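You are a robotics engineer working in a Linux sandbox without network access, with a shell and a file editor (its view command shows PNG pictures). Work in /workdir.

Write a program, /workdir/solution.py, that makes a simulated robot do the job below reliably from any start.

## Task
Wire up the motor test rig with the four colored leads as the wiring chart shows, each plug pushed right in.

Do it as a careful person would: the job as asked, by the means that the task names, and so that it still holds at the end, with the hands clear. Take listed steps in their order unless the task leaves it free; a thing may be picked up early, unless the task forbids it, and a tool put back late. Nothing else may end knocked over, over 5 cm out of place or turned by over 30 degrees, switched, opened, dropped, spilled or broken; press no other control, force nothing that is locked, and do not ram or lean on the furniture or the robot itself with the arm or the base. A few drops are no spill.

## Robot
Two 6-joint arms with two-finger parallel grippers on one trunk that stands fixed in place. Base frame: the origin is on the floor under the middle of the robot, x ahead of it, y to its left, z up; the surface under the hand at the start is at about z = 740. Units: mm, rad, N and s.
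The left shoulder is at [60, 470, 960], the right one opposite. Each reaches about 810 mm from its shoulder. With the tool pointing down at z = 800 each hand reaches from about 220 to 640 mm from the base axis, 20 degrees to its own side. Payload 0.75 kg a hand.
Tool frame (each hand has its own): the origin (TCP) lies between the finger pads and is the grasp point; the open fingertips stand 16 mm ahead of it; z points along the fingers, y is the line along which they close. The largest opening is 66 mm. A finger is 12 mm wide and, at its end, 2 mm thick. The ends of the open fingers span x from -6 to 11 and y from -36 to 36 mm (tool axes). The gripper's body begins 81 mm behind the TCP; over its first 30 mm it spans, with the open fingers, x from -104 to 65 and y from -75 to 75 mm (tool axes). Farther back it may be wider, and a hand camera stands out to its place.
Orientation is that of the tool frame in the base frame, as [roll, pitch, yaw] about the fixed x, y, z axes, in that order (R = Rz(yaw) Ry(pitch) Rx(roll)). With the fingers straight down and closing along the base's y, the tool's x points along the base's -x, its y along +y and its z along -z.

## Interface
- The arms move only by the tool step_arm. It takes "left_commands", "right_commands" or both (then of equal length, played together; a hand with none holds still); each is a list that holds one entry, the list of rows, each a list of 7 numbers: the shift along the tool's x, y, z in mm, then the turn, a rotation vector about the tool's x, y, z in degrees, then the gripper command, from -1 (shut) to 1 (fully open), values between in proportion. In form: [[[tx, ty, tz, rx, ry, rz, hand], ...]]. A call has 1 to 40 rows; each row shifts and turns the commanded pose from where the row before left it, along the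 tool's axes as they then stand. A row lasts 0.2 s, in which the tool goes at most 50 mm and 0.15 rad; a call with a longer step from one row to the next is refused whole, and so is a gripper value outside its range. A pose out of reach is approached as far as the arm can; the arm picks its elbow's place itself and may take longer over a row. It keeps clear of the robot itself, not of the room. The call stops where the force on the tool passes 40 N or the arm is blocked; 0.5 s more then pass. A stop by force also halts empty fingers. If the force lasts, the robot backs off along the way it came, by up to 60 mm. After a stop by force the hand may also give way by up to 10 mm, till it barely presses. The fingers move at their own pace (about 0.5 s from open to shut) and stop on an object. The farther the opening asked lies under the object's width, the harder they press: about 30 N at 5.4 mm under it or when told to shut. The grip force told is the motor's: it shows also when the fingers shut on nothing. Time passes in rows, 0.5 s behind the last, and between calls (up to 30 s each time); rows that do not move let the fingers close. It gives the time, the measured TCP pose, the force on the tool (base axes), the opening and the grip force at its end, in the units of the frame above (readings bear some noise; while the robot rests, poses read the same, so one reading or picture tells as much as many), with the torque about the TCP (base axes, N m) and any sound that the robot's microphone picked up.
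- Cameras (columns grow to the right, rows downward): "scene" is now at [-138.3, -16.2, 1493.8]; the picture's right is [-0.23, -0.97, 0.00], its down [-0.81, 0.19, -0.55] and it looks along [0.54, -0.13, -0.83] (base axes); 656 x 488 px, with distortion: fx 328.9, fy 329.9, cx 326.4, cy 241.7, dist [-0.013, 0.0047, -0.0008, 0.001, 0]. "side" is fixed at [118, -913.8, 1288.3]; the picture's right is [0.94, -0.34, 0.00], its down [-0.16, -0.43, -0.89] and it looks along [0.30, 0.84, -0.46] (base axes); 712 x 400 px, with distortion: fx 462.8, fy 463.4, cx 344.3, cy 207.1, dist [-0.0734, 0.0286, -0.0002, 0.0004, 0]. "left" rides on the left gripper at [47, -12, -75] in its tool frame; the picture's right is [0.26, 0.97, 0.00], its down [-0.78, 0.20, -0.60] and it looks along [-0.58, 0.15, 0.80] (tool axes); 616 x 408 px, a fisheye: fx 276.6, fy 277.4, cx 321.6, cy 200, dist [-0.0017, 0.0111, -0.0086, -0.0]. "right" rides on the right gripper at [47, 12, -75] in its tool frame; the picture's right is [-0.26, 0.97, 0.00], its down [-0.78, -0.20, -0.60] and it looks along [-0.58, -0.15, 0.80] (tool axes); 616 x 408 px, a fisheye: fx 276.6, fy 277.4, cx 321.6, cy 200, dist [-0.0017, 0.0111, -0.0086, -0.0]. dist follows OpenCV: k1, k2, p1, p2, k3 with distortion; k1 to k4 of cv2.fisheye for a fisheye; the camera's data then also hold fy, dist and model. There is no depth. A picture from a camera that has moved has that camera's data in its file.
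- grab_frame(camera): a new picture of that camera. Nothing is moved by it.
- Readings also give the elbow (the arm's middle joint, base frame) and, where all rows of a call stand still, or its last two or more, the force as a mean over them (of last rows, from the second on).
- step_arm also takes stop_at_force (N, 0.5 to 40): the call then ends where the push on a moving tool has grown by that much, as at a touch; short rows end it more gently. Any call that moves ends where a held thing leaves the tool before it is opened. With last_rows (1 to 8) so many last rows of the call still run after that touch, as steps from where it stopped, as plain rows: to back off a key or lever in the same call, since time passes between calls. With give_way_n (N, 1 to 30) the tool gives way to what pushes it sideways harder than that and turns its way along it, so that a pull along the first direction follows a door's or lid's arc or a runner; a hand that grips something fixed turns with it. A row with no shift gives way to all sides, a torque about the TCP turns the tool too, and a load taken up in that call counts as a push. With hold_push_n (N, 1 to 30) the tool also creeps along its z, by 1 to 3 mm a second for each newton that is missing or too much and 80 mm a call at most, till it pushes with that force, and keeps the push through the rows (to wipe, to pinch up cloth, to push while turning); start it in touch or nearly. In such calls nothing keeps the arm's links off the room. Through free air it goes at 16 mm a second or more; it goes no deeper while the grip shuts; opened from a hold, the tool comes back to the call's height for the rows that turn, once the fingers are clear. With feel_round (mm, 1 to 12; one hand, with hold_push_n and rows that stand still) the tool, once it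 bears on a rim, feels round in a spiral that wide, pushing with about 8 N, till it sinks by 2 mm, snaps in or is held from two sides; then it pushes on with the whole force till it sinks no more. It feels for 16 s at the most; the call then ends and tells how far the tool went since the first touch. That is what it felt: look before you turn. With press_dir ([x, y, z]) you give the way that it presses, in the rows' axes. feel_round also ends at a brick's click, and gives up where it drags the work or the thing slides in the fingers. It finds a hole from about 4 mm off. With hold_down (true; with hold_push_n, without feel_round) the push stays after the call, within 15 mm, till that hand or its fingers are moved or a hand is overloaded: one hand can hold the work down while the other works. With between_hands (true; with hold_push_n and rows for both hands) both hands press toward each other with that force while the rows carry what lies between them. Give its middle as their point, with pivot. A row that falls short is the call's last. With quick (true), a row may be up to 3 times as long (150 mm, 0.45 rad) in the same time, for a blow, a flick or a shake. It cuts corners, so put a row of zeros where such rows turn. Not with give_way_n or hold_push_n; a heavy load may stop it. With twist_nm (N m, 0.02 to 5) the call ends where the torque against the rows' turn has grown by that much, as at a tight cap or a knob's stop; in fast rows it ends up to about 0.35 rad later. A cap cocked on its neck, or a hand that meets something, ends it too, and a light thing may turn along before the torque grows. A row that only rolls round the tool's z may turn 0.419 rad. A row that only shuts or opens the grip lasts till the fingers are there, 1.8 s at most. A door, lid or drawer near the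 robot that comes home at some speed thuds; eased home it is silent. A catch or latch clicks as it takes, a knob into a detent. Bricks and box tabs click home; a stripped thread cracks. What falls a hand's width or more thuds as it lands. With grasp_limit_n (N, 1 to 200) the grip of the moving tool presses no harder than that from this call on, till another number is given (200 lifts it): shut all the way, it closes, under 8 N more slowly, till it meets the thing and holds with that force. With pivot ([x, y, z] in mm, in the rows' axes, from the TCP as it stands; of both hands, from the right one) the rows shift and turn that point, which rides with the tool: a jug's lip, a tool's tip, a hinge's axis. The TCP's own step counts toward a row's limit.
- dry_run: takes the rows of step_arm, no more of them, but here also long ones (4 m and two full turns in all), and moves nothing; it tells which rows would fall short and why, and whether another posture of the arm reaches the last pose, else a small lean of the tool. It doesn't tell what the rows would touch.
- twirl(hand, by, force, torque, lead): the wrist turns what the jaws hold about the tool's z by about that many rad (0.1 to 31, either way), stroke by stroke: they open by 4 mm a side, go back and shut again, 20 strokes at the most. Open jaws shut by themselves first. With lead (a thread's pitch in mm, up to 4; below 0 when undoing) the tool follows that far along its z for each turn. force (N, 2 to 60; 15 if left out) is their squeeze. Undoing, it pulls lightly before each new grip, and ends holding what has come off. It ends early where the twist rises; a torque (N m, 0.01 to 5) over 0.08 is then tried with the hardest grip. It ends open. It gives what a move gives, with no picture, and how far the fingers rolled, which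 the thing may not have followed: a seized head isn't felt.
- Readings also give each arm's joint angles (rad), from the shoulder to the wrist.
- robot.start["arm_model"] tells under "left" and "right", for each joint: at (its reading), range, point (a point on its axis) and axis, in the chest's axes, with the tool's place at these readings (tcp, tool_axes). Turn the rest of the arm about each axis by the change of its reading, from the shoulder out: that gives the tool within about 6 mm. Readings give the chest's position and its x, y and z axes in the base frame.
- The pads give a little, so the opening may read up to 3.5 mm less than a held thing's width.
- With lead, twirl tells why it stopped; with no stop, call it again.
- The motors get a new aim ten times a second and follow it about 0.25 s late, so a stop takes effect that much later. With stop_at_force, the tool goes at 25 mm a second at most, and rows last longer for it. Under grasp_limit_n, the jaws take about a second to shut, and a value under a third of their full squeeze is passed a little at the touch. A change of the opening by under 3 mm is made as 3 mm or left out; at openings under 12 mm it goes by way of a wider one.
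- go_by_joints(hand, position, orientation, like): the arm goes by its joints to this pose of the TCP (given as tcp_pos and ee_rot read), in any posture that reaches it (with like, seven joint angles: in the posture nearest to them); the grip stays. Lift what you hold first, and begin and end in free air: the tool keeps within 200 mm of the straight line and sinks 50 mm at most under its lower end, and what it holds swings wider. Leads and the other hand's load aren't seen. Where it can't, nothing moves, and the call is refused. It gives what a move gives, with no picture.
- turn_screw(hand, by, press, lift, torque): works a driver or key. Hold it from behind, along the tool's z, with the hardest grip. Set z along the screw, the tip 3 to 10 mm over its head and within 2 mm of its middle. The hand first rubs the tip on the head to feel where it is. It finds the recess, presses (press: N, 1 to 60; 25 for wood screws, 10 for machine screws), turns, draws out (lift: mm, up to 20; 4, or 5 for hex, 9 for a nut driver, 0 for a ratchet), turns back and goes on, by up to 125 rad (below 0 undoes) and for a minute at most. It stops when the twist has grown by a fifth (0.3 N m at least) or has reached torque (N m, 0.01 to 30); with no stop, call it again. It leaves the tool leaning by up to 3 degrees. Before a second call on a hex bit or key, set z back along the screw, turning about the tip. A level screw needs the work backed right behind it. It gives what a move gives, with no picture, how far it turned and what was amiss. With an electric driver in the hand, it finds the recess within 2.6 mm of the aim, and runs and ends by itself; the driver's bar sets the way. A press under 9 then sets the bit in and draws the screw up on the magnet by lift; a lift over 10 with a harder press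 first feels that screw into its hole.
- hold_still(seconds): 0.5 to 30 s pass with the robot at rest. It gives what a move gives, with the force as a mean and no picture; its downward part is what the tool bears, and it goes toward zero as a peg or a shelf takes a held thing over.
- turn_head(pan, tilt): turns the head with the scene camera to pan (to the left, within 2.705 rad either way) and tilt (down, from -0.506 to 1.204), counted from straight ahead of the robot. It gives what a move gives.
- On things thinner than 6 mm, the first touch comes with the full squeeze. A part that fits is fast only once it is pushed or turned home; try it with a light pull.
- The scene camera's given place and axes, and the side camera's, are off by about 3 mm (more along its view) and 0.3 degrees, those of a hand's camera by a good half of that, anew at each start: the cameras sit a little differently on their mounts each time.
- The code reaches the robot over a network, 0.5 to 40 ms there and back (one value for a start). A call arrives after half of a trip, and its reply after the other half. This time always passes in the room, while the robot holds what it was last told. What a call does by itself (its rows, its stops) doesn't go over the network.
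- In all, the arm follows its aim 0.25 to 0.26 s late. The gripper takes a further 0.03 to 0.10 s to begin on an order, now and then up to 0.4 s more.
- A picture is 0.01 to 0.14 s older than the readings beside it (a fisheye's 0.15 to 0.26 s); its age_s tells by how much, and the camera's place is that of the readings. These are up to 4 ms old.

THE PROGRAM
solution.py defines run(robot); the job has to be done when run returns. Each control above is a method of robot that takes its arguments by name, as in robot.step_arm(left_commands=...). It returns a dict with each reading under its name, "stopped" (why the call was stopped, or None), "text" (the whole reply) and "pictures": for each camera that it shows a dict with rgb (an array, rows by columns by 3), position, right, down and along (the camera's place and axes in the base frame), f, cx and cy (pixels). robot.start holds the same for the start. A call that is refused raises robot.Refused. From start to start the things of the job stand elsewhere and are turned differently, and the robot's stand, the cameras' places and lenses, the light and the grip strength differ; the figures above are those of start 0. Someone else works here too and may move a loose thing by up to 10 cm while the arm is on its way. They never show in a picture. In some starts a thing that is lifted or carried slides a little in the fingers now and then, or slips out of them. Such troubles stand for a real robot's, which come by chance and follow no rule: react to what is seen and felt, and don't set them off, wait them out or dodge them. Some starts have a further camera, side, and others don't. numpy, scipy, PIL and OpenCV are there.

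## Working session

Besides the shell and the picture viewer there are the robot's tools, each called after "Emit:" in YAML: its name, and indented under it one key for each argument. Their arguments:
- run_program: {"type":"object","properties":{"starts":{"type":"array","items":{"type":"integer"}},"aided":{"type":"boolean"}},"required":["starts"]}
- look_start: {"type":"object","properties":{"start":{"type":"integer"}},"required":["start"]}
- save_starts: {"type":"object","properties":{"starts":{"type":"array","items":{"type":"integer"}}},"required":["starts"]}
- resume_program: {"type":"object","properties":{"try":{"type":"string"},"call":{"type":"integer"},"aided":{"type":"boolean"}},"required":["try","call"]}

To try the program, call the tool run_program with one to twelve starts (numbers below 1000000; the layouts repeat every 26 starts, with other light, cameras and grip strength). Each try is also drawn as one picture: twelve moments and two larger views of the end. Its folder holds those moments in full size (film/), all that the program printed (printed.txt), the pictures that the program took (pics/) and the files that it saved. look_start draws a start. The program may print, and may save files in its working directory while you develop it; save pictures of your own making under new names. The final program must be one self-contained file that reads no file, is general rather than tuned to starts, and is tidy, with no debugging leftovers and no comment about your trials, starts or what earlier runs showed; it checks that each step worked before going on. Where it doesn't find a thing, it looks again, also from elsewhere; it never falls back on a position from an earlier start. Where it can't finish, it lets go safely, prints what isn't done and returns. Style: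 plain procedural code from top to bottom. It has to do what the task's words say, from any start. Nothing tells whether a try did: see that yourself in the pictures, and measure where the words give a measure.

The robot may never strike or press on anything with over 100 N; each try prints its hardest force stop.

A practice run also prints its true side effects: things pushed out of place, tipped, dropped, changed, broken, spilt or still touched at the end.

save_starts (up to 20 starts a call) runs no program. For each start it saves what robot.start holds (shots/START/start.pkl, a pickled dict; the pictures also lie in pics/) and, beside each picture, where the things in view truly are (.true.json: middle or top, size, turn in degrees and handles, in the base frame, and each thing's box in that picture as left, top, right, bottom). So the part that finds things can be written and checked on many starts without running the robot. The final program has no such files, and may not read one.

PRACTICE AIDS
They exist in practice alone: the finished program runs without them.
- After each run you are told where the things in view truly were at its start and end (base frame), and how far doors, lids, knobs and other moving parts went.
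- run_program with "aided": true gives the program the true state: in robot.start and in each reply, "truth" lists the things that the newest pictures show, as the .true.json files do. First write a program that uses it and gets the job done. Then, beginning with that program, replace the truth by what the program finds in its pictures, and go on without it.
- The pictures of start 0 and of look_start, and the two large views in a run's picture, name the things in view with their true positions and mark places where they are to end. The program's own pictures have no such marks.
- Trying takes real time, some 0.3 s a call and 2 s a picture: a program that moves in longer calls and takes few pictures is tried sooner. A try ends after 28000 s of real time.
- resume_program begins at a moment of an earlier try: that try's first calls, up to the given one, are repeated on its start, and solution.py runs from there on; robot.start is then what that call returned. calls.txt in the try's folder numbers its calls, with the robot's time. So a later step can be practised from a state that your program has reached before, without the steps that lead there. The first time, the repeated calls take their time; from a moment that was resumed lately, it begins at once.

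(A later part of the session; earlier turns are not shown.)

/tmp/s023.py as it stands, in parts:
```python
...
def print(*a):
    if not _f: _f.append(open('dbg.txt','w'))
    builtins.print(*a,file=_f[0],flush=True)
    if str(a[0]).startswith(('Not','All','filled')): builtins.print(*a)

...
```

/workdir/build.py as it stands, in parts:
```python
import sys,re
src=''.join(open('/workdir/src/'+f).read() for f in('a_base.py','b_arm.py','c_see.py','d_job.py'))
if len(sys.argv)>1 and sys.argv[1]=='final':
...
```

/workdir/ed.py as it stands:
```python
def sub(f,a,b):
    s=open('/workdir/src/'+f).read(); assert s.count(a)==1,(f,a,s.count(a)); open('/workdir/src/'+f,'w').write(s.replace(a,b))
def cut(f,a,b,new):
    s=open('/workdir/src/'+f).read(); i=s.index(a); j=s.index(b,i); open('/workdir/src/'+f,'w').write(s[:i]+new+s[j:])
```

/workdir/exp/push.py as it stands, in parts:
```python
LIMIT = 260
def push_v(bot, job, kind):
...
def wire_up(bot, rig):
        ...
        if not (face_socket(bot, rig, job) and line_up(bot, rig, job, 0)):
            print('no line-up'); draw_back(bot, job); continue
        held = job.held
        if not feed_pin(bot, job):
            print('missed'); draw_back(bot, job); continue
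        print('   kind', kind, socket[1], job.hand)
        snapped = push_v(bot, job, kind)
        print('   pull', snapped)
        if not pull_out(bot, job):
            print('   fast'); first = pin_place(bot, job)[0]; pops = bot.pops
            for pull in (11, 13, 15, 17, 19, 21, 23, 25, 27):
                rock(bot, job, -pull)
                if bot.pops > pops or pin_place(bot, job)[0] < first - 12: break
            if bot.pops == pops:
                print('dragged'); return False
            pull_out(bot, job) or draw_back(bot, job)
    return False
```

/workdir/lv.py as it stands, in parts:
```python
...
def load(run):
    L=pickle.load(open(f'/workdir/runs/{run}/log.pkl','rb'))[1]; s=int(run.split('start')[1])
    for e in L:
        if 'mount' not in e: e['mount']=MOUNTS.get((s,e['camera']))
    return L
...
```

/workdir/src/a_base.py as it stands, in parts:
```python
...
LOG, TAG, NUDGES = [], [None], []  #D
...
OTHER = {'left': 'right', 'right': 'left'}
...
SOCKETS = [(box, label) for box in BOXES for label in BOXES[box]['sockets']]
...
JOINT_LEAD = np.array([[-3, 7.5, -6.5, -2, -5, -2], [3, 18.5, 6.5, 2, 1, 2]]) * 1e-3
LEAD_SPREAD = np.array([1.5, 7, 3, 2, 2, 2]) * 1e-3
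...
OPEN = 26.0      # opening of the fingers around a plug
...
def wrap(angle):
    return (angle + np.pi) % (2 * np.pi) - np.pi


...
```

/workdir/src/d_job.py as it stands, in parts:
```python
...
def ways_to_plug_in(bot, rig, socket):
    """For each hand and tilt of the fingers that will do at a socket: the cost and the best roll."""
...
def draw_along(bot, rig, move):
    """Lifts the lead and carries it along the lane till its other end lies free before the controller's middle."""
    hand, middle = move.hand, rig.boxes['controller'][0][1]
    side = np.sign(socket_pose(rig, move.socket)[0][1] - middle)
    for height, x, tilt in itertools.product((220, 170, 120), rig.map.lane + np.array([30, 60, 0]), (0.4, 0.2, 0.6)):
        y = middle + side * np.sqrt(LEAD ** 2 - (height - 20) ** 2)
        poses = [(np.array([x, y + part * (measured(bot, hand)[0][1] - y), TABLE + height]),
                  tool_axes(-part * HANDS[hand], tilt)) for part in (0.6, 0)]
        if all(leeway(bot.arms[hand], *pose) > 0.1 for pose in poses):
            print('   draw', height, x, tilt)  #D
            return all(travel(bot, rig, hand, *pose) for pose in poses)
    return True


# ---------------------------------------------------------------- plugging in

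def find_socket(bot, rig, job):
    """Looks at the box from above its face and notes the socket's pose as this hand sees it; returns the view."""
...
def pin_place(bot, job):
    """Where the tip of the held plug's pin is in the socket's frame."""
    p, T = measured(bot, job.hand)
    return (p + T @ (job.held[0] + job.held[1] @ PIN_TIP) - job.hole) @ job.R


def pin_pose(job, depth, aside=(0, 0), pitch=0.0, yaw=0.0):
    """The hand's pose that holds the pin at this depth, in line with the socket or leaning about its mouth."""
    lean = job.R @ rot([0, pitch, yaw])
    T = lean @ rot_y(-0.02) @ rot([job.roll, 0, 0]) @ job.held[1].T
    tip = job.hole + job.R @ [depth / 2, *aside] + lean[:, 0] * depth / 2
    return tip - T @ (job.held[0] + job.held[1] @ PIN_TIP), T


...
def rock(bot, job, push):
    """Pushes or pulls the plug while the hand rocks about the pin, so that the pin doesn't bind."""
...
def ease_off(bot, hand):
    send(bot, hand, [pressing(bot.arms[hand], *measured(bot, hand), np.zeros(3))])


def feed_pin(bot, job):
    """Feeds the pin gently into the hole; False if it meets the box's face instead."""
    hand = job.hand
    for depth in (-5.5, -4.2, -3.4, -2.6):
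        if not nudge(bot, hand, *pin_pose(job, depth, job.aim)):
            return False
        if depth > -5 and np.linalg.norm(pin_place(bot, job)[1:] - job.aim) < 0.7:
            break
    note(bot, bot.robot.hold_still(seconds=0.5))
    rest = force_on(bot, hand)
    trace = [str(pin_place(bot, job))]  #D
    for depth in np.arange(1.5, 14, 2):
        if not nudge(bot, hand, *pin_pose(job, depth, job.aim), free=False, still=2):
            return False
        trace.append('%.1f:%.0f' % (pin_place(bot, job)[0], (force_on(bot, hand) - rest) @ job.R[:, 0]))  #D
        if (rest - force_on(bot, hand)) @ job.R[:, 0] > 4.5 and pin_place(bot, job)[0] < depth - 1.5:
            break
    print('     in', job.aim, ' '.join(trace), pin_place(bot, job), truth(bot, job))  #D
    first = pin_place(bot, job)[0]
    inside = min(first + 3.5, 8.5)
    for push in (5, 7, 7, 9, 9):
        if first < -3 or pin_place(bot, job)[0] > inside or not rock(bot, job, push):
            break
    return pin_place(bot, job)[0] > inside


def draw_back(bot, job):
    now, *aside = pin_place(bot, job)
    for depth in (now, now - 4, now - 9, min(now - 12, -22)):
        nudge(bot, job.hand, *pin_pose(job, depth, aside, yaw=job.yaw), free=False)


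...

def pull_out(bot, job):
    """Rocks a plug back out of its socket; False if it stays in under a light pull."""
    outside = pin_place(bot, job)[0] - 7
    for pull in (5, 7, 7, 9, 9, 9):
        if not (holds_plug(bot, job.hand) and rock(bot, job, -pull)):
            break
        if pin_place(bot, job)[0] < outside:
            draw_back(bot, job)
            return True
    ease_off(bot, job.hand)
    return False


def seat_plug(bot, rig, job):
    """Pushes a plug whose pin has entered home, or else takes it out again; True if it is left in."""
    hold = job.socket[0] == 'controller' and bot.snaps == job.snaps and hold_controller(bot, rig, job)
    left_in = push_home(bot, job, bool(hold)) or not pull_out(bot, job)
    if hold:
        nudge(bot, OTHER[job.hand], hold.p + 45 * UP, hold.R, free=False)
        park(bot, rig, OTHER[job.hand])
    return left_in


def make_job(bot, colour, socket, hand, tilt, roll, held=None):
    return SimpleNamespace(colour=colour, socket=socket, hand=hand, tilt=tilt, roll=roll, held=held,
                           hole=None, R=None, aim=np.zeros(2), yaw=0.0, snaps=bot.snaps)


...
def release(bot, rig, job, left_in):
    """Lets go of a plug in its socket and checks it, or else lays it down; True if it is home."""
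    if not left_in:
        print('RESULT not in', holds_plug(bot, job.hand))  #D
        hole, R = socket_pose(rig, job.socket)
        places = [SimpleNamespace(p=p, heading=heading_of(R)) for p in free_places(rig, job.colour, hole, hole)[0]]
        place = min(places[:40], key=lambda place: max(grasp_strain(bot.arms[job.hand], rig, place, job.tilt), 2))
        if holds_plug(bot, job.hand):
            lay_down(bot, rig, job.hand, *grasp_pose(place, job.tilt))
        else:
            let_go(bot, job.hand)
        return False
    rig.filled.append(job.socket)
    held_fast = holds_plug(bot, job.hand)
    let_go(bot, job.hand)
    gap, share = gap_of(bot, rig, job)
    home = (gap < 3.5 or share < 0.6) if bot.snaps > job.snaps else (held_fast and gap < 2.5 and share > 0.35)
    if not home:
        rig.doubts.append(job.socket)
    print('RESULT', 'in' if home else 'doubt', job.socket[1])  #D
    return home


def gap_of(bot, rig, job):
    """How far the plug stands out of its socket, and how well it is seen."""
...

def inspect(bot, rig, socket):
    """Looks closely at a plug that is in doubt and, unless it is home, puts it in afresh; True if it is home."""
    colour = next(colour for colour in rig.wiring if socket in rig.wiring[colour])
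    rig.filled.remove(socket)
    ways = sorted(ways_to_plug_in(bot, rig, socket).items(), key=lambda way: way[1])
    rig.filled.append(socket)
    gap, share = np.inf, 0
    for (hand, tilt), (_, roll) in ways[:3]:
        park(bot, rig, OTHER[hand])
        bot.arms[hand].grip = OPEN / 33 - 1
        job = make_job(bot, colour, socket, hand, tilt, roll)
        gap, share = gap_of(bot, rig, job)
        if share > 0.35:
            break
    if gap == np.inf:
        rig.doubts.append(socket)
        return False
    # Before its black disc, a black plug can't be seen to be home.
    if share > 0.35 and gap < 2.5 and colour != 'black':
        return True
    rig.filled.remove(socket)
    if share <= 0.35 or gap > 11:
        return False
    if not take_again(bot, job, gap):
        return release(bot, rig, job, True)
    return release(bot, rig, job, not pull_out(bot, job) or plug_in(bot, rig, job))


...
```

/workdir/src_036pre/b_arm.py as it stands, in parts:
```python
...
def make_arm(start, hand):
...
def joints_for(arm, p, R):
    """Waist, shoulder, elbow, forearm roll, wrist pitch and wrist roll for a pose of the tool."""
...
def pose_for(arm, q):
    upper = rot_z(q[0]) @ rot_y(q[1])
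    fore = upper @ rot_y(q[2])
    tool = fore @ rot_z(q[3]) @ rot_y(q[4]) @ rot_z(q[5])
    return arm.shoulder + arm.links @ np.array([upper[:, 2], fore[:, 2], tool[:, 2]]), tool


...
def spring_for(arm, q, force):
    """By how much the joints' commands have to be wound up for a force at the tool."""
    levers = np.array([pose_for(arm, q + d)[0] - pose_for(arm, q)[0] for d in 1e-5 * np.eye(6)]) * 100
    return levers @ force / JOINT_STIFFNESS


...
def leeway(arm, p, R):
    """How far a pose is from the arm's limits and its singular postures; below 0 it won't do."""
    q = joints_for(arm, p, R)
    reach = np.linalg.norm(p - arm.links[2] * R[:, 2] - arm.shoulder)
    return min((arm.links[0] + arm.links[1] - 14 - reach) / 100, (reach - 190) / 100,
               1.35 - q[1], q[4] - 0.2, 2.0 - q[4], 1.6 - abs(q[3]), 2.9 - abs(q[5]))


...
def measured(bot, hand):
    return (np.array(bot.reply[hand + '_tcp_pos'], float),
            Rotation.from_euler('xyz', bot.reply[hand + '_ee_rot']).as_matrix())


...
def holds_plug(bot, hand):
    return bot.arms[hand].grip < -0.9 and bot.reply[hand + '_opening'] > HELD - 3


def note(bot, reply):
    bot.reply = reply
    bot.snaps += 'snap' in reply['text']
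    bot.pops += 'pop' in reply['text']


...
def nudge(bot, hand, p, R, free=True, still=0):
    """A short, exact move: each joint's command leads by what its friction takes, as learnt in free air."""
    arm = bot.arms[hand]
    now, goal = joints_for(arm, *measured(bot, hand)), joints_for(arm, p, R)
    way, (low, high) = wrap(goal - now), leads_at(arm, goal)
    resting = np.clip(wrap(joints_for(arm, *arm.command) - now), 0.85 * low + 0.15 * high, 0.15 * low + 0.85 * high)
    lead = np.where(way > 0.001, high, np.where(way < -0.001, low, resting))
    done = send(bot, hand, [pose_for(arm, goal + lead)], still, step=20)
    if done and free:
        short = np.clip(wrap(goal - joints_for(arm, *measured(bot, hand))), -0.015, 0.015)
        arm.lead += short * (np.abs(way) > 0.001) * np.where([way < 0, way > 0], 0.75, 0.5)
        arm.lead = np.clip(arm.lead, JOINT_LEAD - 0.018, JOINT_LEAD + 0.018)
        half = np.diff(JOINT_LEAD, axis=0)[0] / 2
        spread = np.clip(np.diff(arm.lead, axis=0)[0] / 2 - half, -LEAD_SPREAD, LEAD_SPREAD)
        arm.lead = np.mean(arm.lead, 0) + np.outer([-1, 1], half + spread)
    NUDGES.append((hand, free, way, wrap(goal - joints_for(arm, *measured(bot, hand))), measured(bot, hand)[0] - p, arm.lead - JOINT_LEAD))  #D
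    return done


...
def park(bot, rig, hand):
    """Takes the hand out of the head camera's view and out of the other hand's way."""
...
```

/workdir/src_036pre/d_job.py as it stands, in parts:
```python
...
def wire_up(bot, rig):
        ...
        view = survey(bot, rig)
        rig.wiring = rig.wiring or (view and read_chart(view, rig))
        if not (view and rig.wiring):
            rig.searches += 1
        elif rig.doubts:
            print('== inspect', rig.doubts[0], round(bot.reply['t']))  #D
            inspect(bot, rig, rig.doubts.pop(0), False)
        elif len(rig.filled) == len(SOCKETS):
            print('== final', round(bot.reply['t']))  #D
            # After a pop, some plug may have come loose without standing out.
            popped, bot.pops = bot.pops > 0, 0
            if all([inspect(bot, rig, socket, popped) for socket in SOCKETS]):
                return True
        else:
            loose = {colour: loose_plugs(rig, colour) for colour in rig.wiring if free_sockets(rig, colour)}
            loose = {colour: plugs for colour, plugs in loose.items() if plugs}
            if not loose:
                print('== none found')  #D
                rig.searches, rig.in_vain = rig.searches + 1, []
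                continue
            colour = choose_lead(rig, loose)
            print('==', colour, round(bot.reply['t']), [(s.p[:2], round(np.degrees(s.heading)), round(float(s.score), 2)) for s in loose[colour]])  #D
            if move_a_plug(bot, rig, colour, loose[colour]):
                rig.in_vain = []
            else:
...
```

```bash
cd /workdir && cat > /tmp/t1.py <<'EOF'
import sys; sys.path.insert(0,'/workdir')
from lv import *
for s in (19,0,7):
    st=pickle.load(open(f'/workdir/shots/{s}/start.pkl','rb')); arm=make_arm(st,'right')
    L=load(f'036_start{s}')
    for e in L:
        t=e['tag']
        if t[0]=='socket' and t[6]==3:
            job=SimpleNamespace(hole=t[3],R=t[4],held=t[5],roll=0.45 if s==19 and t[2][0]=='controller' else 0)
            p,R=np.array(e['reply']['right_tcp_pos']),Rotation.from_euler('xyz',e['reply']['right_ee_rot']).as_matrix()
            print(s,t[2],'read',np.array(e['reply']['right_joint angles'])[[0,1,3,4,5,6]]*1000,'ik',joints_for(arm,p,R)*1000)
            for d,a in ((5,.07),(5,-.07),(18,.045),(18,-.045)):
                P=pin_pose(job,d,(0,0),a); q=joints_for(arm,*P); print('     ',d,a,q*1000,(q+spring_for(arm,q,11*job.R[:,0]))*1000,round(leeway(arm,*P),2))
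            break
    N=pickle.load(open(f'/workdir/runs/036_start{s}/nudges.pkl','rb'))
    print([ (n[5].mean(0)*1e3).round().astype(int).tolist() for n in N[::6]])
EOF
python /tmp/t1.py
```

```text
19 ('controller', 'OUT A') read [ 918. 1051.  897. -251.  597. 1220.] ik [ 918.6 1247.   702.1 -251.4  596.  1221.1]
      5 0.07 [ 882.2 1313.3  538.4 -110.5  721.5 1089.9] [ 842.2 1308.6  533.7 -128.4  716.6 1089.9] 0.04
      5 -0.07 [ 915.8 1266.8  694.1 -356.5  548.6 1276. ] [ 875.9 1262.2  689.3 -371.2  546.3 1276. ] 0.08
      18 0.045 [ 870.8 1353.3  468.8 -124.   734.9 1078.5] [ 830.9 1348.5  464.2 -142.   730.1 1078.5] -0.0
      18 -0.045 [ 891.8 1312.6  588.  -268.2  611.2 1182.9] [ 851.9 1307.9  583.3 -284.   607.9 1182.9] 0.04
[[2, 3, 2, -9, -4, 9], [-2, 2, -1, -6, 3, 2], [-1, -1, 12, -11, -4, 8], [-2, -5, 18, -15, -11, 4], [-1, 2, 8, -11, -11, 4], [0, 0, 0, -11, 2, 7], [0, 0, 2, -11, -1, 6], [-6, 16, -18, 17, 18, -15], [-5, 18, -18, 11, 18, -11], [-7, 8, -18, 18, 18, -18], [-4, 15, -18, 10, 18, -18], [-7, 14, -18, 10, 18, -18]]
0 ('controller', 'OUT A') read [ 813.  656. 1620. -627.  597. 1257.] ik [ 812.5  851.9 1423.1 -625.7  597.6 1256.8]
      5 0.07 [ 772.8  884.4 1322.2 -454.9  666.7 1070.1] [ 748.7  879.1 1314.1 -471.4  661.9 1070.1] 0.47
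      5 -0.07 [ 812.6  873.7 1423.7 -770.5  561.9 1393.9] [ 788.5  868.5 1415.7 -785.4  560.2 1393.9] 0.36
      18 0.045 [ 761.6  907.9 1290.5 -482.2  658.  1079.2] [ 737.5  902.5 1282.4 -498.4  653.3 1079.2] 0.44
      18 -0.045 [ 786.2  897.8 1358.9 -677.7  585.  1278.7] [ 762.1  892.4 1350.9 -692.9  582.3 1278.7] 0.38
[[2, 1, -3, 2, 2, 3], [1, -2, -3, 8, -1, -3], [-1, -4, 0, 11, -4, -8], [2, -3, 0, 2, -2, -2], [2, -4, 2, 3, -2, 1], [2, -4, 4, -1, -1, 2], [1, -4, 5, -2, -3, 4], [3, -3, 5, -4, -5, 6], [2, -2, 3, -1, -6, 2], [1, -4, 6, -3, -6, 3]]
7 ('controller', 'OUT A') read [ 869.  871. 1176. -497.  894. 1276.] ik [ 869.3 1066.9  981.1 -499.4  894.3 1277.3]
      5 0.07 [ 826.6 1105.2  878.1 -386.4  957.2 1151.7] [ 793.4 1101.7  873.  -409.3  953.2 1151.7] 0.24
      5 -0.07 [ 868.4 1080.5  991.8 -596.5  851.1 1351.7] [ 835.1 1077.2  986.9 -617.3  849.1 1351.7] 0.27
      18 0.045 [ 814.9 1129.7  842.3 -408.9  953.2 1150.2] [ 781.6 1126.2  837.2 -431.4  949.1 1150.2] 0.22
      18 -0.045 [ 841.  1109.5  921.5 -541.   879.4 1275.1] [ 807.7 1106.1  916.4 -562.3  876.6 1275.1] 0.24
[[0, 4, 1, -9, 1, 9], [-1, -1, 4, -18, 2, 16], [-1, -4, 7, -10, 0, 6], [0, -4, 7, -13, -6, 6], [0, -4, 7, -13, -6, 6], [-2, 2, -4, -2, 5, -1], [-1, 3, -2, -10, 2, 4], [-1, 3, -2, -10, 2, 4], [-1, 0, 5, -7, 4, 1], [-1, -1, 2, -7, 1, -3], [-2, -2, 3, -9, 1, 2], [-3, -2, 0, -13, 1, 2], [-2, -2, 0, -18, 1, 8]]
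```

```bash
cd /workdir
cat > /tmp/e2.py <<'EOF'
from ed import *
cut('b_arm.py',"    if done and free:\n","    NUDGES.append",'''    if done and free:
        short = wrap(goal - joints_for(arm, *measured(bot, hand)))
        usual = np.clip(short, -0.015, 0.015)
        change = arm.lead - JOINT_LEAD + usual * (np.abs(way) > 0.001) * np.where([way < 0, way > 0], 0.75, 0.5)
        bias = np.clip(np.mean(change, 0), -0.016, 0.016)
        spread = np.clip((change[1] - change[0]) / 2, -LEAD_SPREAD, LEAD_SPREAD)
        arm.lead = JOINT_LEAD + bias + np.outer([-1, 1], spread)
        # What friction can't explain is a command that the robot has cut short at the end of its reach.
        arm.command = pose_for(arm, goal + lead - (short - usual) - (np.mean(change, 0) - bias))
''')
f='d_job.py'
cut(f,"    for depth in (-5.5, -4.2, -3.4, -2.6):","    note(bot, bot.robot.hold_still(seconds=0.5))\n    rest",'''    for depth in (-5.5, -4.6, -4, -3.4, -2.8, -2.2):
        if not nudge(bot, hand, *pin_pose(job, depth, job.aim)):
            return False
        miss = np.linalg.norm(pin_place(bot, job)[1:] - job.aim)
        if depth > -5 and miss < 0.7:
            break
    if miss > 1.5:
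        print('     off aim', pin_place(bot, job))  #D
        return False
''')
cut(f,"def pull_out(","def seat_plug(",'''def pull_out(bot, job):
    """Rocks a plug back out of its socket; False if it stays in."""
    outside, pops = pin_place(bot, job)[0] - 8, bot.pops
    for pull in (5, 7, 9, 9, 11, 11, 11, 13):
        if not (holds_plug(bot, job.hand) and rock(bot, job, -pull)):
            break
        if pin_place(bot, job)[0] < outside:
            draw_back(bot, job)
            bot.pops = pops
            return True
    ease_off(bot, job.hand)
    return False


''')
cut(f,"def inspect(","    if gap == np.inf:",'''def look_at_plug(bot, rig, socket):
    """Looks at a plug that is in, from up to three sides; returns a job for it, its gap and how well it is seen."""
    colour = next(colour for colour in rig.wiring if socket in rig.wiring[colour])
    rig.filled.remove(socket)
    ways = sorted(ways_to_plug_in(bot, rig, socket).items(), key=lambda way: way[1])
    rig.filled.append(socket)
    job, gap, share = None, np.inf, 0
    for (hand, tilt), (_, roll) in ways[:3]:
        park(bot, rig, OTHER[hand])
        bot.arms[hand].grip = OPEN / 33 - 1
        job = make_job(bot, colour, socket, hand, tilt, roll)
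        gap, share = gap_of(bot, rig, job)
        if share > 0.35:
            break
    return job, gap, share


def stands_out(gap, share):
    return gap > 3.5 and share > 0.6


def inspect(bot, rig, socket):
    """Looks closely at a plug that is in doubt and, unless it is home, puts it in afresh; True if it is home."""
    job, gap, share = look_at_plug(bot, rig, socket)
''')
sub(f,"gap < 2.5 and colour != 'black':","gap < 2.5 and job.colour != 'black':")
sub(f,"home = (gap < 3.5 or share < 0.6) if bot.snaps > job.snaps else (held_fast and gap < 2.5 and share > 0.35)","home = bot.snaps > job.snaps and not stands_out(gap, share)")
sub(f,"    held_fast = holds_plug(bot, job.hand)\n","")
sub(f,"""        else:
            return True
    return False


def truth""","""        else:
            print('== final', round(bot.reply['t']))  #D
            rig.doubts = [socket for socket in SOCKETS if stands_out(*look_at_plug(bot, rig, socket)[1:])]
            if not (rig.doubts or bot.pops):
                return True
    return False


def truth""")
s=open('exp/push.py').read().replace('LIMIT = 260','LIMIT = 760'); s=s[:s.index("        if not pull_out(bot, job):")]+"""        if not pull_out(bot, job):
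            print('stuck'); return False
    return False
"""
open('exp/push.py','w').write(s)
EOF
python - < /tmp/e2.py && python build.py exp/push.py && python -c "import solution"
```

```text
(no output)
```

Emit:
run_program:
  starts: [0,1,3,4,6,7,9,12,15,19,21,23]
  aided: true

```text
start 0: the program ran to its end; ended at 411 s after 254 calls; force stops 0; side effects: none; picture: runs/037_start0/film.png
truly, at the start (base frame, mm): red lead middle [295.0, -43.0, 744.0]; red plug middle [400.0, 11.0, 745.0], turned -85.0 degrees; red plug middle [407.0, -79.0, 745.0], turned -85.0 degrees; black lead middle [343.0, -412.0, 743.0]; black plug middle [441.0, -349.0, 745.0], turned -80.0 degrees; black plug middle [458.0, -437.0, 745.0], turned -80.0 degrees; yellow lead middle [312.0, 26.0, 743.0]; yellow plug middle [426.0, 53.0, 745.0], turned -99.0 degrees; yellow plug middle [412.0, -36.0, 745.0], turned -99.0 degrees; blue lead middle [359.0, -179.0, 743.0]; blue plug middle [459.0, -117.0, 745.0], turned -81.0 degrees; blue plug middle [473.0, -206.0, 745.0], turned -81.0 degrees; bench supply middle [590.0, 99.0, 796.0], turned -89.0 degrees; speed controller middle [584.0, -95.0, 789.0], turned -90.0 degrees; motor stand middle [630.0, -294.0, 806.0], turned -84.0 degrees; distance sensor middle [468.0, 375.0, 763.0], turned -90.0 degrees
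truly, at the end (base frame, mm): red lead middle [295.0, -43.0, 744.0]; red plug middle [400.0, 11.0, 745.0], turned -85.0 degrees; red plug middle [407.0, -79.0, 745.0], turned -85.0 degrees; black lead middle [343.0, -413.0, 743.0]; black plug middle [441.0, -349.0, 745.0], turned -77.0 degrees; black plug middle [458.0, -437.0, 745.0], turned -80.0 degrees; yellow lead middle [312.0, 26.0, 743.0]; yellow plug middle [426.0, 53.0, 745.0], turned -99.0 degrees; yellow plug middle [412.0, -36.0, 745.0], turned -99.0 degrees; blue lead middle [457.0, -347.0, 753.0]; blue plug middle [552.0, -325.0, 780.0], turned -83.0 degrees; blue plug middle [463.0, -244.0, 745.0], turned 7.0 degrees; rover controller middle [339.0, 403.0, 749.0], turned -98.0 degrees; gear motor middle [338.0, 498.0, 751.0], turned -175.0 degrees; distance sensor middle [468.0, 375.0, 763.0], turned -90.0 degrees; lithium cell middle [474.0, 432.0, 755.0], turned -90.0 degrees
Not done: supply -, supply +, controller IN+, controller IN-, controller OUT A, controller OUT B, motor M1, motor M2

start 1: the program ran to its end; ended at 609 s after 390 calls; force stops 0; side effects: none; picture: runs/037_start1/film.png
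truly, at the start (base frame, mm): red lead middle [283.0, -22.0, 743.0]; red plug middle [373.0, 52.0, 745.0], turned -73.0 degrees; red plug middle [399.0, -34.0, 745.0], turned -73.0 degrees; black lead middle [298.0, -318.0, 743.0]; black plug middle [406.0, -272.0, 745.0], turned -89.0 degrees; black plug middle [406.0, -362.0, 745.0], turned -89.0 degrees; yellow lead middle [287.0, 221.0, 743.0]; yellow plug middle [404.0, 234.0, 745.0], turned -106.0 degrees; yellow plug middle [379.0, 148.0, 745.0], turned -106.0 degrees; blue lead middle [262.0, -165.0, 743.0]; blue plug middle [379.0, -151.0, 745.0], turned -106.0 degrees; blue plug middle [354.0, -238.0, 745.0], turned -106.0 degrees; bench supply middle [519.0, 104.0, 796.0], turned -91.0 degrees; speed controller middle [534.0, -88.0, 789.0], turned -93.0 degrees; motor stand middle [555.0, -300.0, 806.0], turned -93.0 degrees; distance sensor middle [418.0, 375.0, 763.0], turned -90.0 degrees
truly, at the end (base frame, mm): red lead middle [283.0, -22.0, 743.0]; red plug middle [373.0, 52.0, 745.0], turned -73.0 degrees; red plug middle [399.0, -34.0, 745.0], turned -74.0 degrees; black lead middle [298.0, -318.0, 743.0]; black plug middle [406.0, -272.0, 745.0], turned -89.0 degrees; black plug middle [406.0, -362.0, 745.0], turned -89.0 degrees; yellow lead middle [287.0, 221.0, 743.0]; yellow plug middle [404.0, 234.0, 745.0], turned -106.0 degrees; yellow plug middle [379.0, 148.0, 745.0], turned -106.0 degrees; blue lead middle [359.0, -73.0, 756.0]; blue plug middle [429.0, -132.0, 746.0], turned -150.0 degrees; blue plug middle [462.0, -83.0, 779.0], turned -85.0 degrees; rover controller middle [289.0, 403.0, 749.0], turned -98.0 degrees; gear motor middle [288.0, 498.0, 751.0], turned -175.0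 degrees; distance sensor middle [418.0, 375.0, 763.0], turned -90.0 degrees; lithium cell middle [424.0, 432.0, 755.0], turned -90.0 degrees
Not done: supply -, supply +, controller IN+, controller IN-, controller OUT A, controller OUT B, motor M1, motor M2

start 3: the program ran to its end; ended at 301 s after 203 calls; force stops 0; side effects: none; picture: runs/037_start3/film.png
truly, at the start (base frame, mm): red lead middle [324.0, 43.0, 744.0]; red plug middle [431.0, 90.0, 745.0], turned -88.0 degrees; red plug middle [433.0, 0.0, 745.0], turned -89.0 degrees; black lead middle [260.0, -199.0, 743.0]; black plug middle [376.0, -218.0, 745.0], turned -122.0 degrees; black plug middle [328.0, -294.0, 745.0], turned -122.0 degrees; yellow lead middle [316.0, 277.0, 743.0]; yellow plug middle [432.0, 259.0, 745.0], turned -121.0 degrees; yellow plug middle [385.0, 182.0, 745.0], turned -121.0 degrees; blue lead middle [309.0, 15.0, 743.0]; blue plug middle [422.0, 51.0, 745.0], turned -91.0 degrees; blue plug middle [412.0, -39.0, 745.0], turned -97.0 degrees; bench supply middle [569.0, 198.0, 796.0], turned -85.0 degrees; speed controller middle [563.0, 3.0, 789.0], turned -89.0 degrees; distance sensor middle [418.0, 475.0, 763.0], turned -90.0 degrees; motor stand middle [544.0, -236.0, 806.0], turned -116.0 degrees
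truly, at the end (base frame, mm): red lead middle [324.0, 42.0, 744.0]; red plug middle [431.0, 90.0, 745.0], turned -88.0 degrees; red plug middle [434.0, 1.0, 746.0], turned -91.0 degrees; black lead middle [260.0, -199.0, 743.0]; black plug middle [376.0, -218.0, 745.0], turned -122.0 degrees; black plug middle [328.0, -294.0, 745.0], turned -122.0 degrees; yellow lead middle [316.0, 277.0, 743.0]; yellow plug middle [432.0, 259.0, 745.0], turned -121.0 degrees; yellow plug middle [385.0, 182.0, 745.0], turned -121.0 degrees; blue lead middle [382.0, 48.0, 752.0]; blue plug middle [511.0, 58.0, 779.0], turned -96.0 degrees; blue plug middle [424.0, -73.0, 745.0], turned -134.0 degrees; rover controller middle [289.0, 503.0, 749.0], turned -98.0 degrees; distance sensor middle [418.0, 475.0, 763.0], turned -90.0 degrees; red thumb nut middle [434.0, -608.0, 837.0], turned -90.0 degrees; lithium cell middle [424.0, 532.0, 755.0], turned -90.0 degrees
truly, parts that move: motor pinion turns from 0 (shut) to 360 (open) degrees: 0 at the start, 0 to 0 on the way, 0 at the end
Not done: supply -, supply +, controller IN+, controller IN-, controller OUT A, controller OUT B, motor M1, motor M2

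start 4: the program ran to its end; ended at 195 s after 118 calls; force stops 0; side effects: none; picture: runs/037_start4/film.png
truly, at the start (base frame, mm): red lead middle [292.0, 38.0, 743.0]; red plug middle [408.0, 57.0, 745.0], turned -104.0 degrees; red plug middle [387.0, -30.0, 745.0], turned -104.0 degrees; black lead middle [300.0, -411.0, 743.0]; black plug middle [377.0, -323.0, 745.0], turned -64.0 degrees; black plug middle [417.0, -403.0, 745.0], turned -64.0 degrees; yellow lead middle [247.0, 101.0, 744.0]; yellow plug middle [323.0, 189.0, 745.0], turned -63.0 degrees; yellow plug middle [364.0, 110.0, 746.0], turned -65.0 degrees; blue lead middle [326.0, -231.0, 743.0]; blue plug middle [404.0, -144.0, 745.0], turned -64.0 degrees; blue plug middle [442.0, -225.0, 745.0], turned -64.0 degrees; bench supply middle [550.0, 105.0, 796.0], turned -97.0 degrees; speed controller middle [560.0, -88.0, 789.0], turned -88.0 degrees; motor stand middle [568.0, -289.0, 806.0], turned -100.0 degrees; distance sensor middle [418.0, 375.0, 763.0], turned -90.0 degrees
truly, at the end (base frame, mm): red lead middle [292.0, 38.0, 743.0]; red plug middle [408.0, 57.0, 745.0], turned -104.0 degrees; red plug middle [387.0, -30.0, 745.0], turned -104.0 degrees; black lead middle [300.0, -411.0, 743.0]; black plug middle [377.0, -323.0, 745.0], turned -64.0 degrees; black plug middle [417.0, -403.0, 745.0], turned -64.0 degrees; yellow lead middle [247.0, 101.0, 744.0]; yellow plug middle [323.0, 189.0, 745.0], turned -63.0 degrees; yellow plug middle [364.0, 110.0, 746.0], turned -65.0 degrees; blue lead middle [358.0, -157.0, 753.0]; blue plug middle [484.0, -122.0, 780.0], turned -87.0 degrees; blue plug middle [440.0, -218.0, 745.0], turned -93.0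 degrees; rover controller middle [289.0, 403.0, 749.0], turned -98.0 degrees; gear motor middle [288.0, 498.0, 751.0], turned -175.0 degrees; distance sensor middle [418.0, 375.0, 763.0], turned -90.0 degrees; lithium cell middle [424.0, 432.0, 755.0], turned -90.0 degrees
Not done: supply -, supply +, controller IN+, controller IN-, controller OUT A, controller OUT B, motor M1, motor M2

start 6: the program ran to its end; ended at 776 s after 653 calls; force stops 0; side effects: none; picture: runs/037_start6/film.png
truly, at the start (base frame, mm): red lead middle [347.0, -87.0, 744.0]; red plug middle [448.0, -34.0, 745.0], turned -85.0 degrees; red plug middle [461.0, -123.0, 745.0], turned -87.0 degrees; black lead middle [348.0, -281.0, 743.0]; black plug middle [455.0, -231.0, 745.0], turned -87.0 degrees; black plug middle [459.0, -321.0, 745.0], turned -87.0 degrees; yellow lead middle [316.0, 99.0, 743.0]; yellow plug middle [423.0, 145.0, 745.0], turned -89.0 degrees; yellow plug middle [425.0, 55.0, 745.0], turned -89.0 degrees; blue lead middle [338.0, -133.0, 743.0]; blue plug middle [444.0, -85.0, 745.0], turned -87.0 degrees; blue plug middle [448.0, -174.0, 745.0], turned -88.0 degrees; motor stand middle [591.0, -274.0, 806.0], turned -111.0 degrees; bench supply middle [618.0, 136.0, 796.0], turned -88.0 degrees; speed controller middle [597.0, -64.0, 789.0], turned -101.0 degrees; red thumb nut middle [484.0, -658.0, 837.0], turned -90.0 degrees
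truly, at the end (base frame, mm): red lead middle [339.0, -70.0, 743.0]; red plug middle [449.0, -34.0, 745.0], turned -95.0 degrees; red plug middle [446.0, -119.0, 746.0], turned -92.0 degrees; black lead middle [348.0, -281.0, 743.0]; black plug middle [455.0, -231.0, 745.0], turned -87.0 degrees; black plug middle [459.0, -321.0, 745.0], turned -87.0 degrees; yellow lead middle [316.0, 99.0, 743.0]; yellow plug middle [423.0, 145.0, 745.0], turned -89.0 degrees; yellow plug middle [425.0, 55.0, 745.0], turned -89.0 degrees; blue lead middle [420.0, -146.0, 745.0]; blue plug middle [503.0, -59.0, 745.0], turned -55.0 degrees; blue plug middle [489.0, -92.0, 748.0], turned -46.0 degrees; rover controller middle [339.0, 453.0, 749.0], turned -98.0 degrees; gear motor middle [338.0, 548.0, 751.0], turned -175.0 degrees; distance sensor middle [468.0, 425.0, 763.0], turned -90.0 degrees; lithium cell middle [474.0, 482.0, 755.0], turned -90.0 degrees
Not done: supply -, supply +, controller IN+, controller IN-, controller OUT A, controller OUT B, motor M1, motor M2

start 7: the program ran to its end; ended at 455 s after 299 calls; force stops 0; side effects: none; picture: runs/037_start7/film.png
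truly, at the start (base frame, mm): red lead middle [325.0, -36.0, 743.0]; red plug middle [409.0, 46.0, 745.0], turned -68.0 degrees; red plug middle [442.0, -38.0, 745.0], turned -68.0 degrees; black lead middle [359.0, -257.0, 744.0]; black plug middle [474.0, -284.0, 745.0], turned -125.0 degrees; black plug middle [421.0, -357.0, 745.0], turned -126.0 degrees; yellow lead middle [361.0, 251.0, 743.0]; yellow plug middle [478.0, 266.0, 745.0], turned -105.0 degrees; yellow plug middle [455.0, 179.0, 745.0], turned -105.0 degrees; blue lead middle [367.0, -181.0, 743.0]; blue plug middle [479.0, -144.0, 745.0], turned -94.0 degrees; blue plug middle [470.0, -233.0, 746.0], turned -95.0 degrees; bench supply middle [597.0, 157.0, 796.0], turned -89.0 degrees; speed controller middle [606.0, -52.0, 789.0], turned -98.0 degrees; distance sensor middle [468.0, 425.0, 763.0], turned -90.0 degrees; rover controller middle [339.0, 453.0, 749.0], turned -98.0 degrees
truly, at the end (base frame, mm): red lead middle [325.0, -36.0, 743.0]; red plug middle [409.0, 46.0, 745.0], turned -68.0 degrees; red plug middle [442.0, -38.0, 745.0], turned -68.0 degrees; black lead middle [400.0, -192.0, 743.0]; black plug middle [476.0, -259.0, 745.0], turned -160.0 degrees; black plug middle [414.0, -322.0, 745.0], turned -158.0 degrees; yellow lead middle [361.0, 251.0, 743.0]; yellow plug middle [478.0, 266.0, 745.0], turned -105.0 degrees; yellow plug middle [455.0, 179.0, 745.0], turned -105.0 degrees; blue lead middle [420.0, -84.0, 767.0]; blue plug middle [505.0, -92.0, 748.0], turned 118.0 degrees; blue plug middle [530.0, -18.0, 780.0], turned -97.0 degrees; rover controller middle [339.0, 453.0, 749.0], turned -98.0 degrees; gear motor middle [338.0, 548.0, 751.0], turned -175.0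 degrees; distance sensor middle [468.0, 425.0, 763.0], turned -90.0 degrees; lithium cell middle [474.0, 482.0, 755.0], turned -90.0 degrees
Not done: supply -, supply +, controller IN+, controller IN-, controller OUT A, controller OUT B, motor M1, motor M2

start 9: the program ran to its end; ended at 802 s after 532 calls; force stops 0; side effects: none; picture: runs/037_start9/film.png
truly, at the start (base frame, mm): red lead middle [248.0, 163.0, 743.0]; red plug middle [365.0, 148.0, 745.0], turned -120.0 degrees; red plug middle [320.0, 70.0, 745.0], turned -120.0 degrees; black lead middle [244.0, -226.0, 743.0]; black plug middle [340.0, -159.0, 745.0], turned -78.0 degrees; black plug middle [359.0, -247.0, 745.0], turned -78.0 degrees; yellow lead middle [241.0, 303.0, 743.0]; yellow plug middle [358.0, 296.0, 745.0], turned -116.0 degrees; yellow plug middle [319.0, 215.0, 745.0], turned -116.0 degrees; blue lead middle [253.0, -16.0, 743.0]; blue plug middle [370.0, -30.0, 745.0], turned -120.0 degrees; blue plug middle [325.0, -108.0, 745.0], turned -120.0 degrees; bench supply middle [515.0, 250.0, 796.0], turned -97.0 degrees; motor stand middle [516.0, -170.0, 806.0], turned -104.0 degrees; speed controller middle [514.0, 52.0, 789.0], turned -93.0 degrees; distance sensor middle [368.0, 525.0, 763.0], turned -90.0 degrees
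truly, at the end (base frame, mm): red lead middle [248.0, 163.0, 743.0]; red plug middle [365.0, 148.0, 745.0], turned -120.0 degrees; red plug middle [320.0, 70.0, 745.0], turned -120.0 degrees; black lead middle [244.0, -226.0, 743.0]; black plug middle [340.0, -159.0, 745.0], turned -78.0 degrees; black plug middle [359.0, -247.0, 745.0], turned -78.0 degrees; yellow lead middle [241.0, 303.0, 743.0]; yellow plug middle [358.0, 296.0, 745.0], turned -116.0 degrees; yellow plug middle [319.0, 215.0, 745.0], turned -116.0 degrees; blue lead middle [311.0, 111.0, 750.0]; blue plug middle [432.0, 113.0, 747.0], turned -115.0 degrees; blue plug middle [345.0, -28.0, 745.0], turned -150.0 degrees; red thumb nut middle [384.0, -558.0, 837.0], turned -90.0 degrees; distance sensor middle [368.0, 525.0, 763.0], turned -90.0 degrees; rover controller middle [239.0, 553.0, 749.0], turned -98.0 degrees; motor pinion middle [384.0, -588.0, 781.0], turned to 0.0 degrees (shut 0.0, open 360.0)
truly, parts that move: motor pinion turns from 0 (shut) to 360 (open) degrees: 0 at the start, 0 to 0 on the way, 0 at the end
Not done: supply -, supply +, controller IN+, controller IN-, controller OUT A, controller OUT B, motor M1, motor M2

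start 12: the program ran to its end; ended at 265 s after 156 calls; force stops 0; side effects: none; picture: runs/037_start12/film.png
truly, at the start (base frame, mm): red lead middle [332.0, -51.0, 744.0]; red plug middle [439.0, 7.0, 745.0], turned -81.0 degrees; red plug middle [441.0, -88.0, 745.0], turned -85.0 degrees; black lead middle [343.0, -387.0, 743.0]; black plug middle [435.0, -314.0, 745.0], turned -74.0 degrees; black plug middle [460.0, -400.0, 745.0], turned -74.0 degrees; yellow lead middle [337.0, 186.0, 743.0]; yellow plug middle [451.0, 160.0, 745.0], turned -125.0 degrees; yellow plug middle [399.0, 87.0, 745.0], turned -125.0 degrees; blue lead middle [309.0, -129.0, 744.0]; blue plug middle [426.0, -131.0, 746.0], turned -112.0 degrees; blue plug middle [389.0, -215.0, 745.0], turned -116.0 degrees; motor stand middle [613.0, -320.0, 806.0], turned -99.0 degrees; bench supply middle [577.0, 114.0, 796.0], turned -85.0 degrees; speed controller middle [599.0, -98.0, 789.0], turned -90.0 degrees
truly, at the end (base frame, mm): red lead middle [337.0, -58.0, 744.0]; red plug middle [439.0, 7.0, 745.0], turned -81.0 degrees; red plug middle [449.0, -90.0, 745.0], turned -80.0 degrees; black lead middle [343.0, -387.0, 743.0]; black plug middle [435.0, -314.0, 745.0], turned -74.0 degrees; black plug middle [460.0, -400.0, 745.0], turned -74.0 degrees; yellow lead middle [337.0, 186.0, 743.0]; yellow plug middle [451.0, 160.0, 745.0], turned -125.0 degrees; yellow plug middle [399.0, 87.0, 745.0], turned -125.0 degrees; blue lead middle [394.0, -123.0, 754.0]; blue plug middle [534.0, -139.0, 780.0], turned -86.0 degrees; blue plug middle [397.0, -234.0, 745.0], turned -148.0 degrees; gear motor middle [338.0, 498.0, 751.0], turned -175.0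 degrees; rover controller middle [339.0, 403.0, 749.0], turned -98.0 degrees; distance sensor middle [468.0, 375.0, 763.0], turned -90.0 degrees; lithium cell middle [474.0, 432.0, 755.0], turned -90.0 degrees
Not done: supply -, supply +, controller IN+, controller IN-, controller OUT A, controller OUT B, motor M1, motor M2

start 15: the program ran to its end; ended at 591 s after 389 calls; force stops 0; side effects: none; picture: runs/037_start15/film.png
truly, at the start (base frame, mm): red lead middle [284.0, 59.0, 743.0]; red plug middle [390.0, 108.0, 745.0], turned -88.0 degrees; red plug middle [394.0, 18.0, 745.0], turned -88.0 degrees; black lead middle [299.0, -341.0, 743.0]; black plug middle [372.0, -249.0, 745.0], turned -61.0 degrees; black plug middle [415.0, -328.0, 745.0], turned -61.0 degrees; yellow lead middle [339.0, 348.0, 743.0]; yellow plug middle [456.0, 352.0, 745.0], turned -111.0 degrees; yellow plug middle [425.0, 268.0, 745.0], turned -111.0 degrees; blue lead middle [311.0, -82.0, 743.0]; blue plug middle [413.0, -25.0, 745.0], turned -84.0 degrees; blue plug middle [423.0, -114.0, 745.0], turned -84.0 degrees; bench supply middle [570.0, 208.0, 796.0], turned -94.0 degrees; speed controller middle [580.0, -9.0, 789.0], turned -99.0 degrees; motor stand middle [578.0, -207.0, 806.0], turned -92.0 degrees; distance sensor middle [418.0, 475.0, 763.0], turned -90.0 degrees
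truly, at the end (base frame, mm): red lead middle [284.0, 59.0, 743.0]; red plug middle [390.0, 108.0, 745.0], turned -88.0 degrees; red plug middle [394.0, 19.0, 745.0], turned -88.0 degrees; black lead middle [299.0, -341.0, 743.0]; black plug middle [372.0, -249.0, 745.0], turned -61.0 degrees; black plug middle [415.0, -328.0, 745.0], turned -61.0 degrees; yellow lead middle [339.0, 348.0, 743.0]; yellow plug middle [456.0, 352.0, 745.0], turned -111.0 degrees; yellow plug middle [425.0, 268.0, 745.0], turned -111.0 degrees; blue lead middle [374.0, -22.0, 757.0]; blue plug middle [445.0, -32.0, 746.0], turned -125.0 degrees; blue plug middle [498.0, -28.0, 780.0], turned -98.0 degrees; rover controller middle [289.0, 503.0, 749.0], turned -98.0 degrees; distance sensor middle [418.0, 475.0, 763.0], turned -90.0 degrees; red thumb nut middle [434.0, -608.0, 837.0], turned -90.0 degrees; lithium cell middle [424.0, 532.0, 755.0], turned -90.0 degrees
Not done: supply -, supply +, controller IN+, controller IN-, controller OUT A, controller OUT B, motor M1, motor M2

start 19: the program ran to its end; ended at 120 s after 67 calls; force stops 0; side effects: none; picture: runs/037_start19/film.png
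truly, at the start (base frame, mm): red lead middle [341.0, 180.0, 743.0]; red plug middle [446.0, 232.0, 745.0], turned -86.0 degrees; red plug middle [452.0, 143.0, 745.0], turned -86.0 degrees; black lead middle [264.0, -73.0, 743.0]; black plug middle [350.0, 6.0, 745.0], turned -69.0 degrees; black plug middle [381.0, -77.0, 746.0], turned -71.0 degrees; yellow lead middle [360.0, 333.0, 743.0]; yellow plug middle [475.0, 359.0, 745.0], turned -100.0 degrees; yellow plug middle [459.0, 270.0, 745.0], turned -100.0 degrees; blue lead middle [374.0, -116.0, 743.0]; blue plug middle [429.0, -12.0, 745.0], turned -51.0 degrees; blue plug middle [486.0, -82.0, 745.0], turned -51.0 degrees; bench supply middle [611.0, 304.0, 796.0], turned -100.0 degrees; speed controller middle [599.0, 102.0, 789.0], turned -90.0 degrees; distance sensor middle [468.0, 575.0, 763.0], turned -90.0 degrees; motor stand middle [614.0, -114.0, 806.0], turned -94.0 degrees
truly, at the end (base frame, mm): red lead middle [341.0, 180.0, 743.0]; red plug middle [446.0, 232.0, 745.0], turned -86.0 degrees; red plug middle [452.0, 143.0, 745.0], turned -86.0 degrees; black lead middle [298.0, -47.0, 743.0]; black plug middle [350.0, 7.0, 745.0], turned -73.0 degrees; black plug middle [402.0, 33.0, 746.0], turned -42.0 degrees; yellow lead middle [360.0, 333.0, 743.0]; yellow plug middle [475.0, 359.0, 745.0], turned -100.0 degrees; yellow plug middle [459.0, 270.0, 745.0], turned -100.0 degrees; blue lead middle [412.0, 38.0, 755.0]; blue plug middle [519.0, 73.0, 780.0], turned -89.0 degrees; blue plug middle [488.0, -84.0, 745.0], turned -143.0 degrees; red thumb nut middle [484.0, -508.0, 837.0], turned -90.0 degrees; motor pinion middle [484.0, -538.0, 781.0], turned to 0.0 degrees (shut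 0.0, open 360.0); bridge bar middle [484.0, -610.0, 826.0], turned -90.0 degrees; rover controller middle [339.0, 603.0, 749.0], turned -98.0 degrees
truly, parts that move: motor pinion turns from 0 (shut) to 360 (open) degrees: 0 at the start, 0 to 0 on the way, 0 at the end
Not done: supply -, supply +, controller IN+, controller IN-, controller OUT A, controller OUT B, motor M1, motor M2

start 21: the program ran to its end; ended at 776 s after 678 calls; force stops 0; side effects: none; picture: runs/037_start21/film.png
truly, at the start (base frame, mm): red lead middle [348.0, -7.0, 745.0]; red plug middle [440.0, 61.0, 745.0], turned -76.0 degrees; red plug middle [463.0, -26.0, 745.0], turned -76.0 degrees; black lead middle [316.0, -364.0, 743.0]; black plug middle [396.0, -278.0, 745.0], turned -65.0 degrees; black plug middle [434.0, -360.0, 745.0], turned -65.0 degrees; yellow lead middle [250.0, 90.0, 742.0]; yellow plug middle [363.0, 121.0, 745.0], turned -97.0 degrees; yellow plug middle [352.0, 32.0, 745.0], turned -97.0 degrees; blue lead middle [325.0, -168.0, 743.0]; blue plug middle [421.0, -100.0, 745.0], turned -77.0 degrees; blue plug middle [440.0, -188.0, 745.0], turned -77.0 degrees; bench supply middle [585.0, 158.0, 796.0], turned -74.0 degrees; motor stand middle [585.0, -284.0, 806.0], turned -112.0 degrees; speed controller middle [621.0, -59.0, 789.0], turned -87.0 degrees
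truly, at the end (base frame, mm): red lead middle [347.0, -5.0, 745.0]; red plug middle [440.0, 61.0, 745.0], turned -76.0 degrees; red plug middle [463.0, -26.0, 745.0], turned -78.0 degrees; black lead middle [316.0, -364.0, 743.0]; black plug middle [396.0, -278.0, 745.0], turned -65.0 degrees; black plug middle [434.0, -360.0, 745.0], turned -65.0 degrees; yellow lead middle [250.0, 90.0, 742.0]; yellow plug middle [363.0, 121.0, 745.0], turned -97.0 degrees; yellow plug middle [352.0, 32.0, 745.0], turned -97.0 degrees; blue lead middle [440.0, -133.0, 768.0]; blue plug middle [531.0, -135.0, 748.0], turned 176.0 degrees; blue plug middle [499.0, -235.0, 745.0], turned 39.0 degrees; rover controller middle [339.0, 453.0, 749.0], turned -98.0 degrees; gear motor middle [338.0, 548.0, 751.0], turned -175.0 degrees; distance sensor middle [468.0, 425.0, 763.0], turned -90.0 degrees; lithium cell middle [474.0, 482.0, 755.0], turned -90.0 degrees
Not done: supply -, supply +, controller IN+, controller IN-, controller OUT A, controller OUT B, motor M1, motor M2

start 23: the program ran to its end; ended at 140 s after 96 calls; force stops 0; side effects: none; picture: runs/037_start23/film.png
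truly, at the start (base frame, mm): red lead middle [305.0, 143.0, 743.0]; red plug middle [417.0, 177.0, 745.0], turned -96.0 degrees; red plug middle [408.0, 88.0, 745.0], turned -96.0 degrees; black lead middle [330.0, -233.0, 743.0]; black plug middle [419.0, -157.0, 745.0], turned -72.0 degrees; black plug middle [447.0, -242.0, 745.0], turned -72.0 degrees; yellow lead middle [392.0, 392.0, 743.0]; yellow plug middle [509.0, 403.0, 745.0], turned -107.0 degrees; yellow plug middle [482.0, 317.0, 745.0], turned -107.0 degrees; blue lead middle [359.0, -12.0, 743.0]; blue plug middle [476.0, -3.0, 745.0], turned -108.0 degrees; blue plug middle [448.0, -88.0, 745.0], turned -108.0 degrees; bench supply middle [619.0, 244.0, 796.0], turned -94.0 degrees; speed controller middle [587.0, 50.0, 789.0], turned -90.0 degrees; motor stand middle [625.0, -148.0, 806.0], turned -96.0 degrees; distance sensor middle [468.0, 525.0, 763.0], turned -90.0 degrees
truly, at the end (base frame, mm): red lead middle [305.0, 143.0, 743.0]; red plug middle [417.0, 177.0, 745.0], turned -96.0 degrees; red plug middle [408.0, 88.0, 745.0], turned -96.0 degrees; black lead middle [330.0, -233.0, 743.0]; black plug middle [419.0, -157.0, 745.0], turned -72.0 degrees; black plug middle [447.0, -242.0, 745.0], turned -72.0 degrees; yellow lead middle [392.0, 392.0, 743.0]; yellow plug middle [509.0, 403.0, 745.0], turned -107.0 degrees; yellow plug middle [482.0, 317.0, 745.0], turned -107.0 degrees; blue lead middle [387.0, 44.0, 752.0]; blue plug middle [454.0, 11.0, 745.0], turned -144.0 degrees; blue plug middle [506.0, 22.0, 780.0], turned -90.0 degrees; rover controller middle [339.0, 553.0, 749.0], turned -98.0 degrees; distance sensor middle [468.0, 525.0, 763.0], turned -90.0 degrees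; gear motor middle [338.0, 648.0, 751.0], turned -175.0 degrees; lithium cell middle [474.0, 582.0, 755.0], turned -90.0 degrees
truly, parts that move: motor pinion turns from 0 (shut) to 360 (open) degrees: 0 at the start, 0 to 0 on the way, 0 at the end
Not done: supply -, supply +, controller IN+, controller IN-, controller OUT A, controller OUT B, motor M1, motor M2
```

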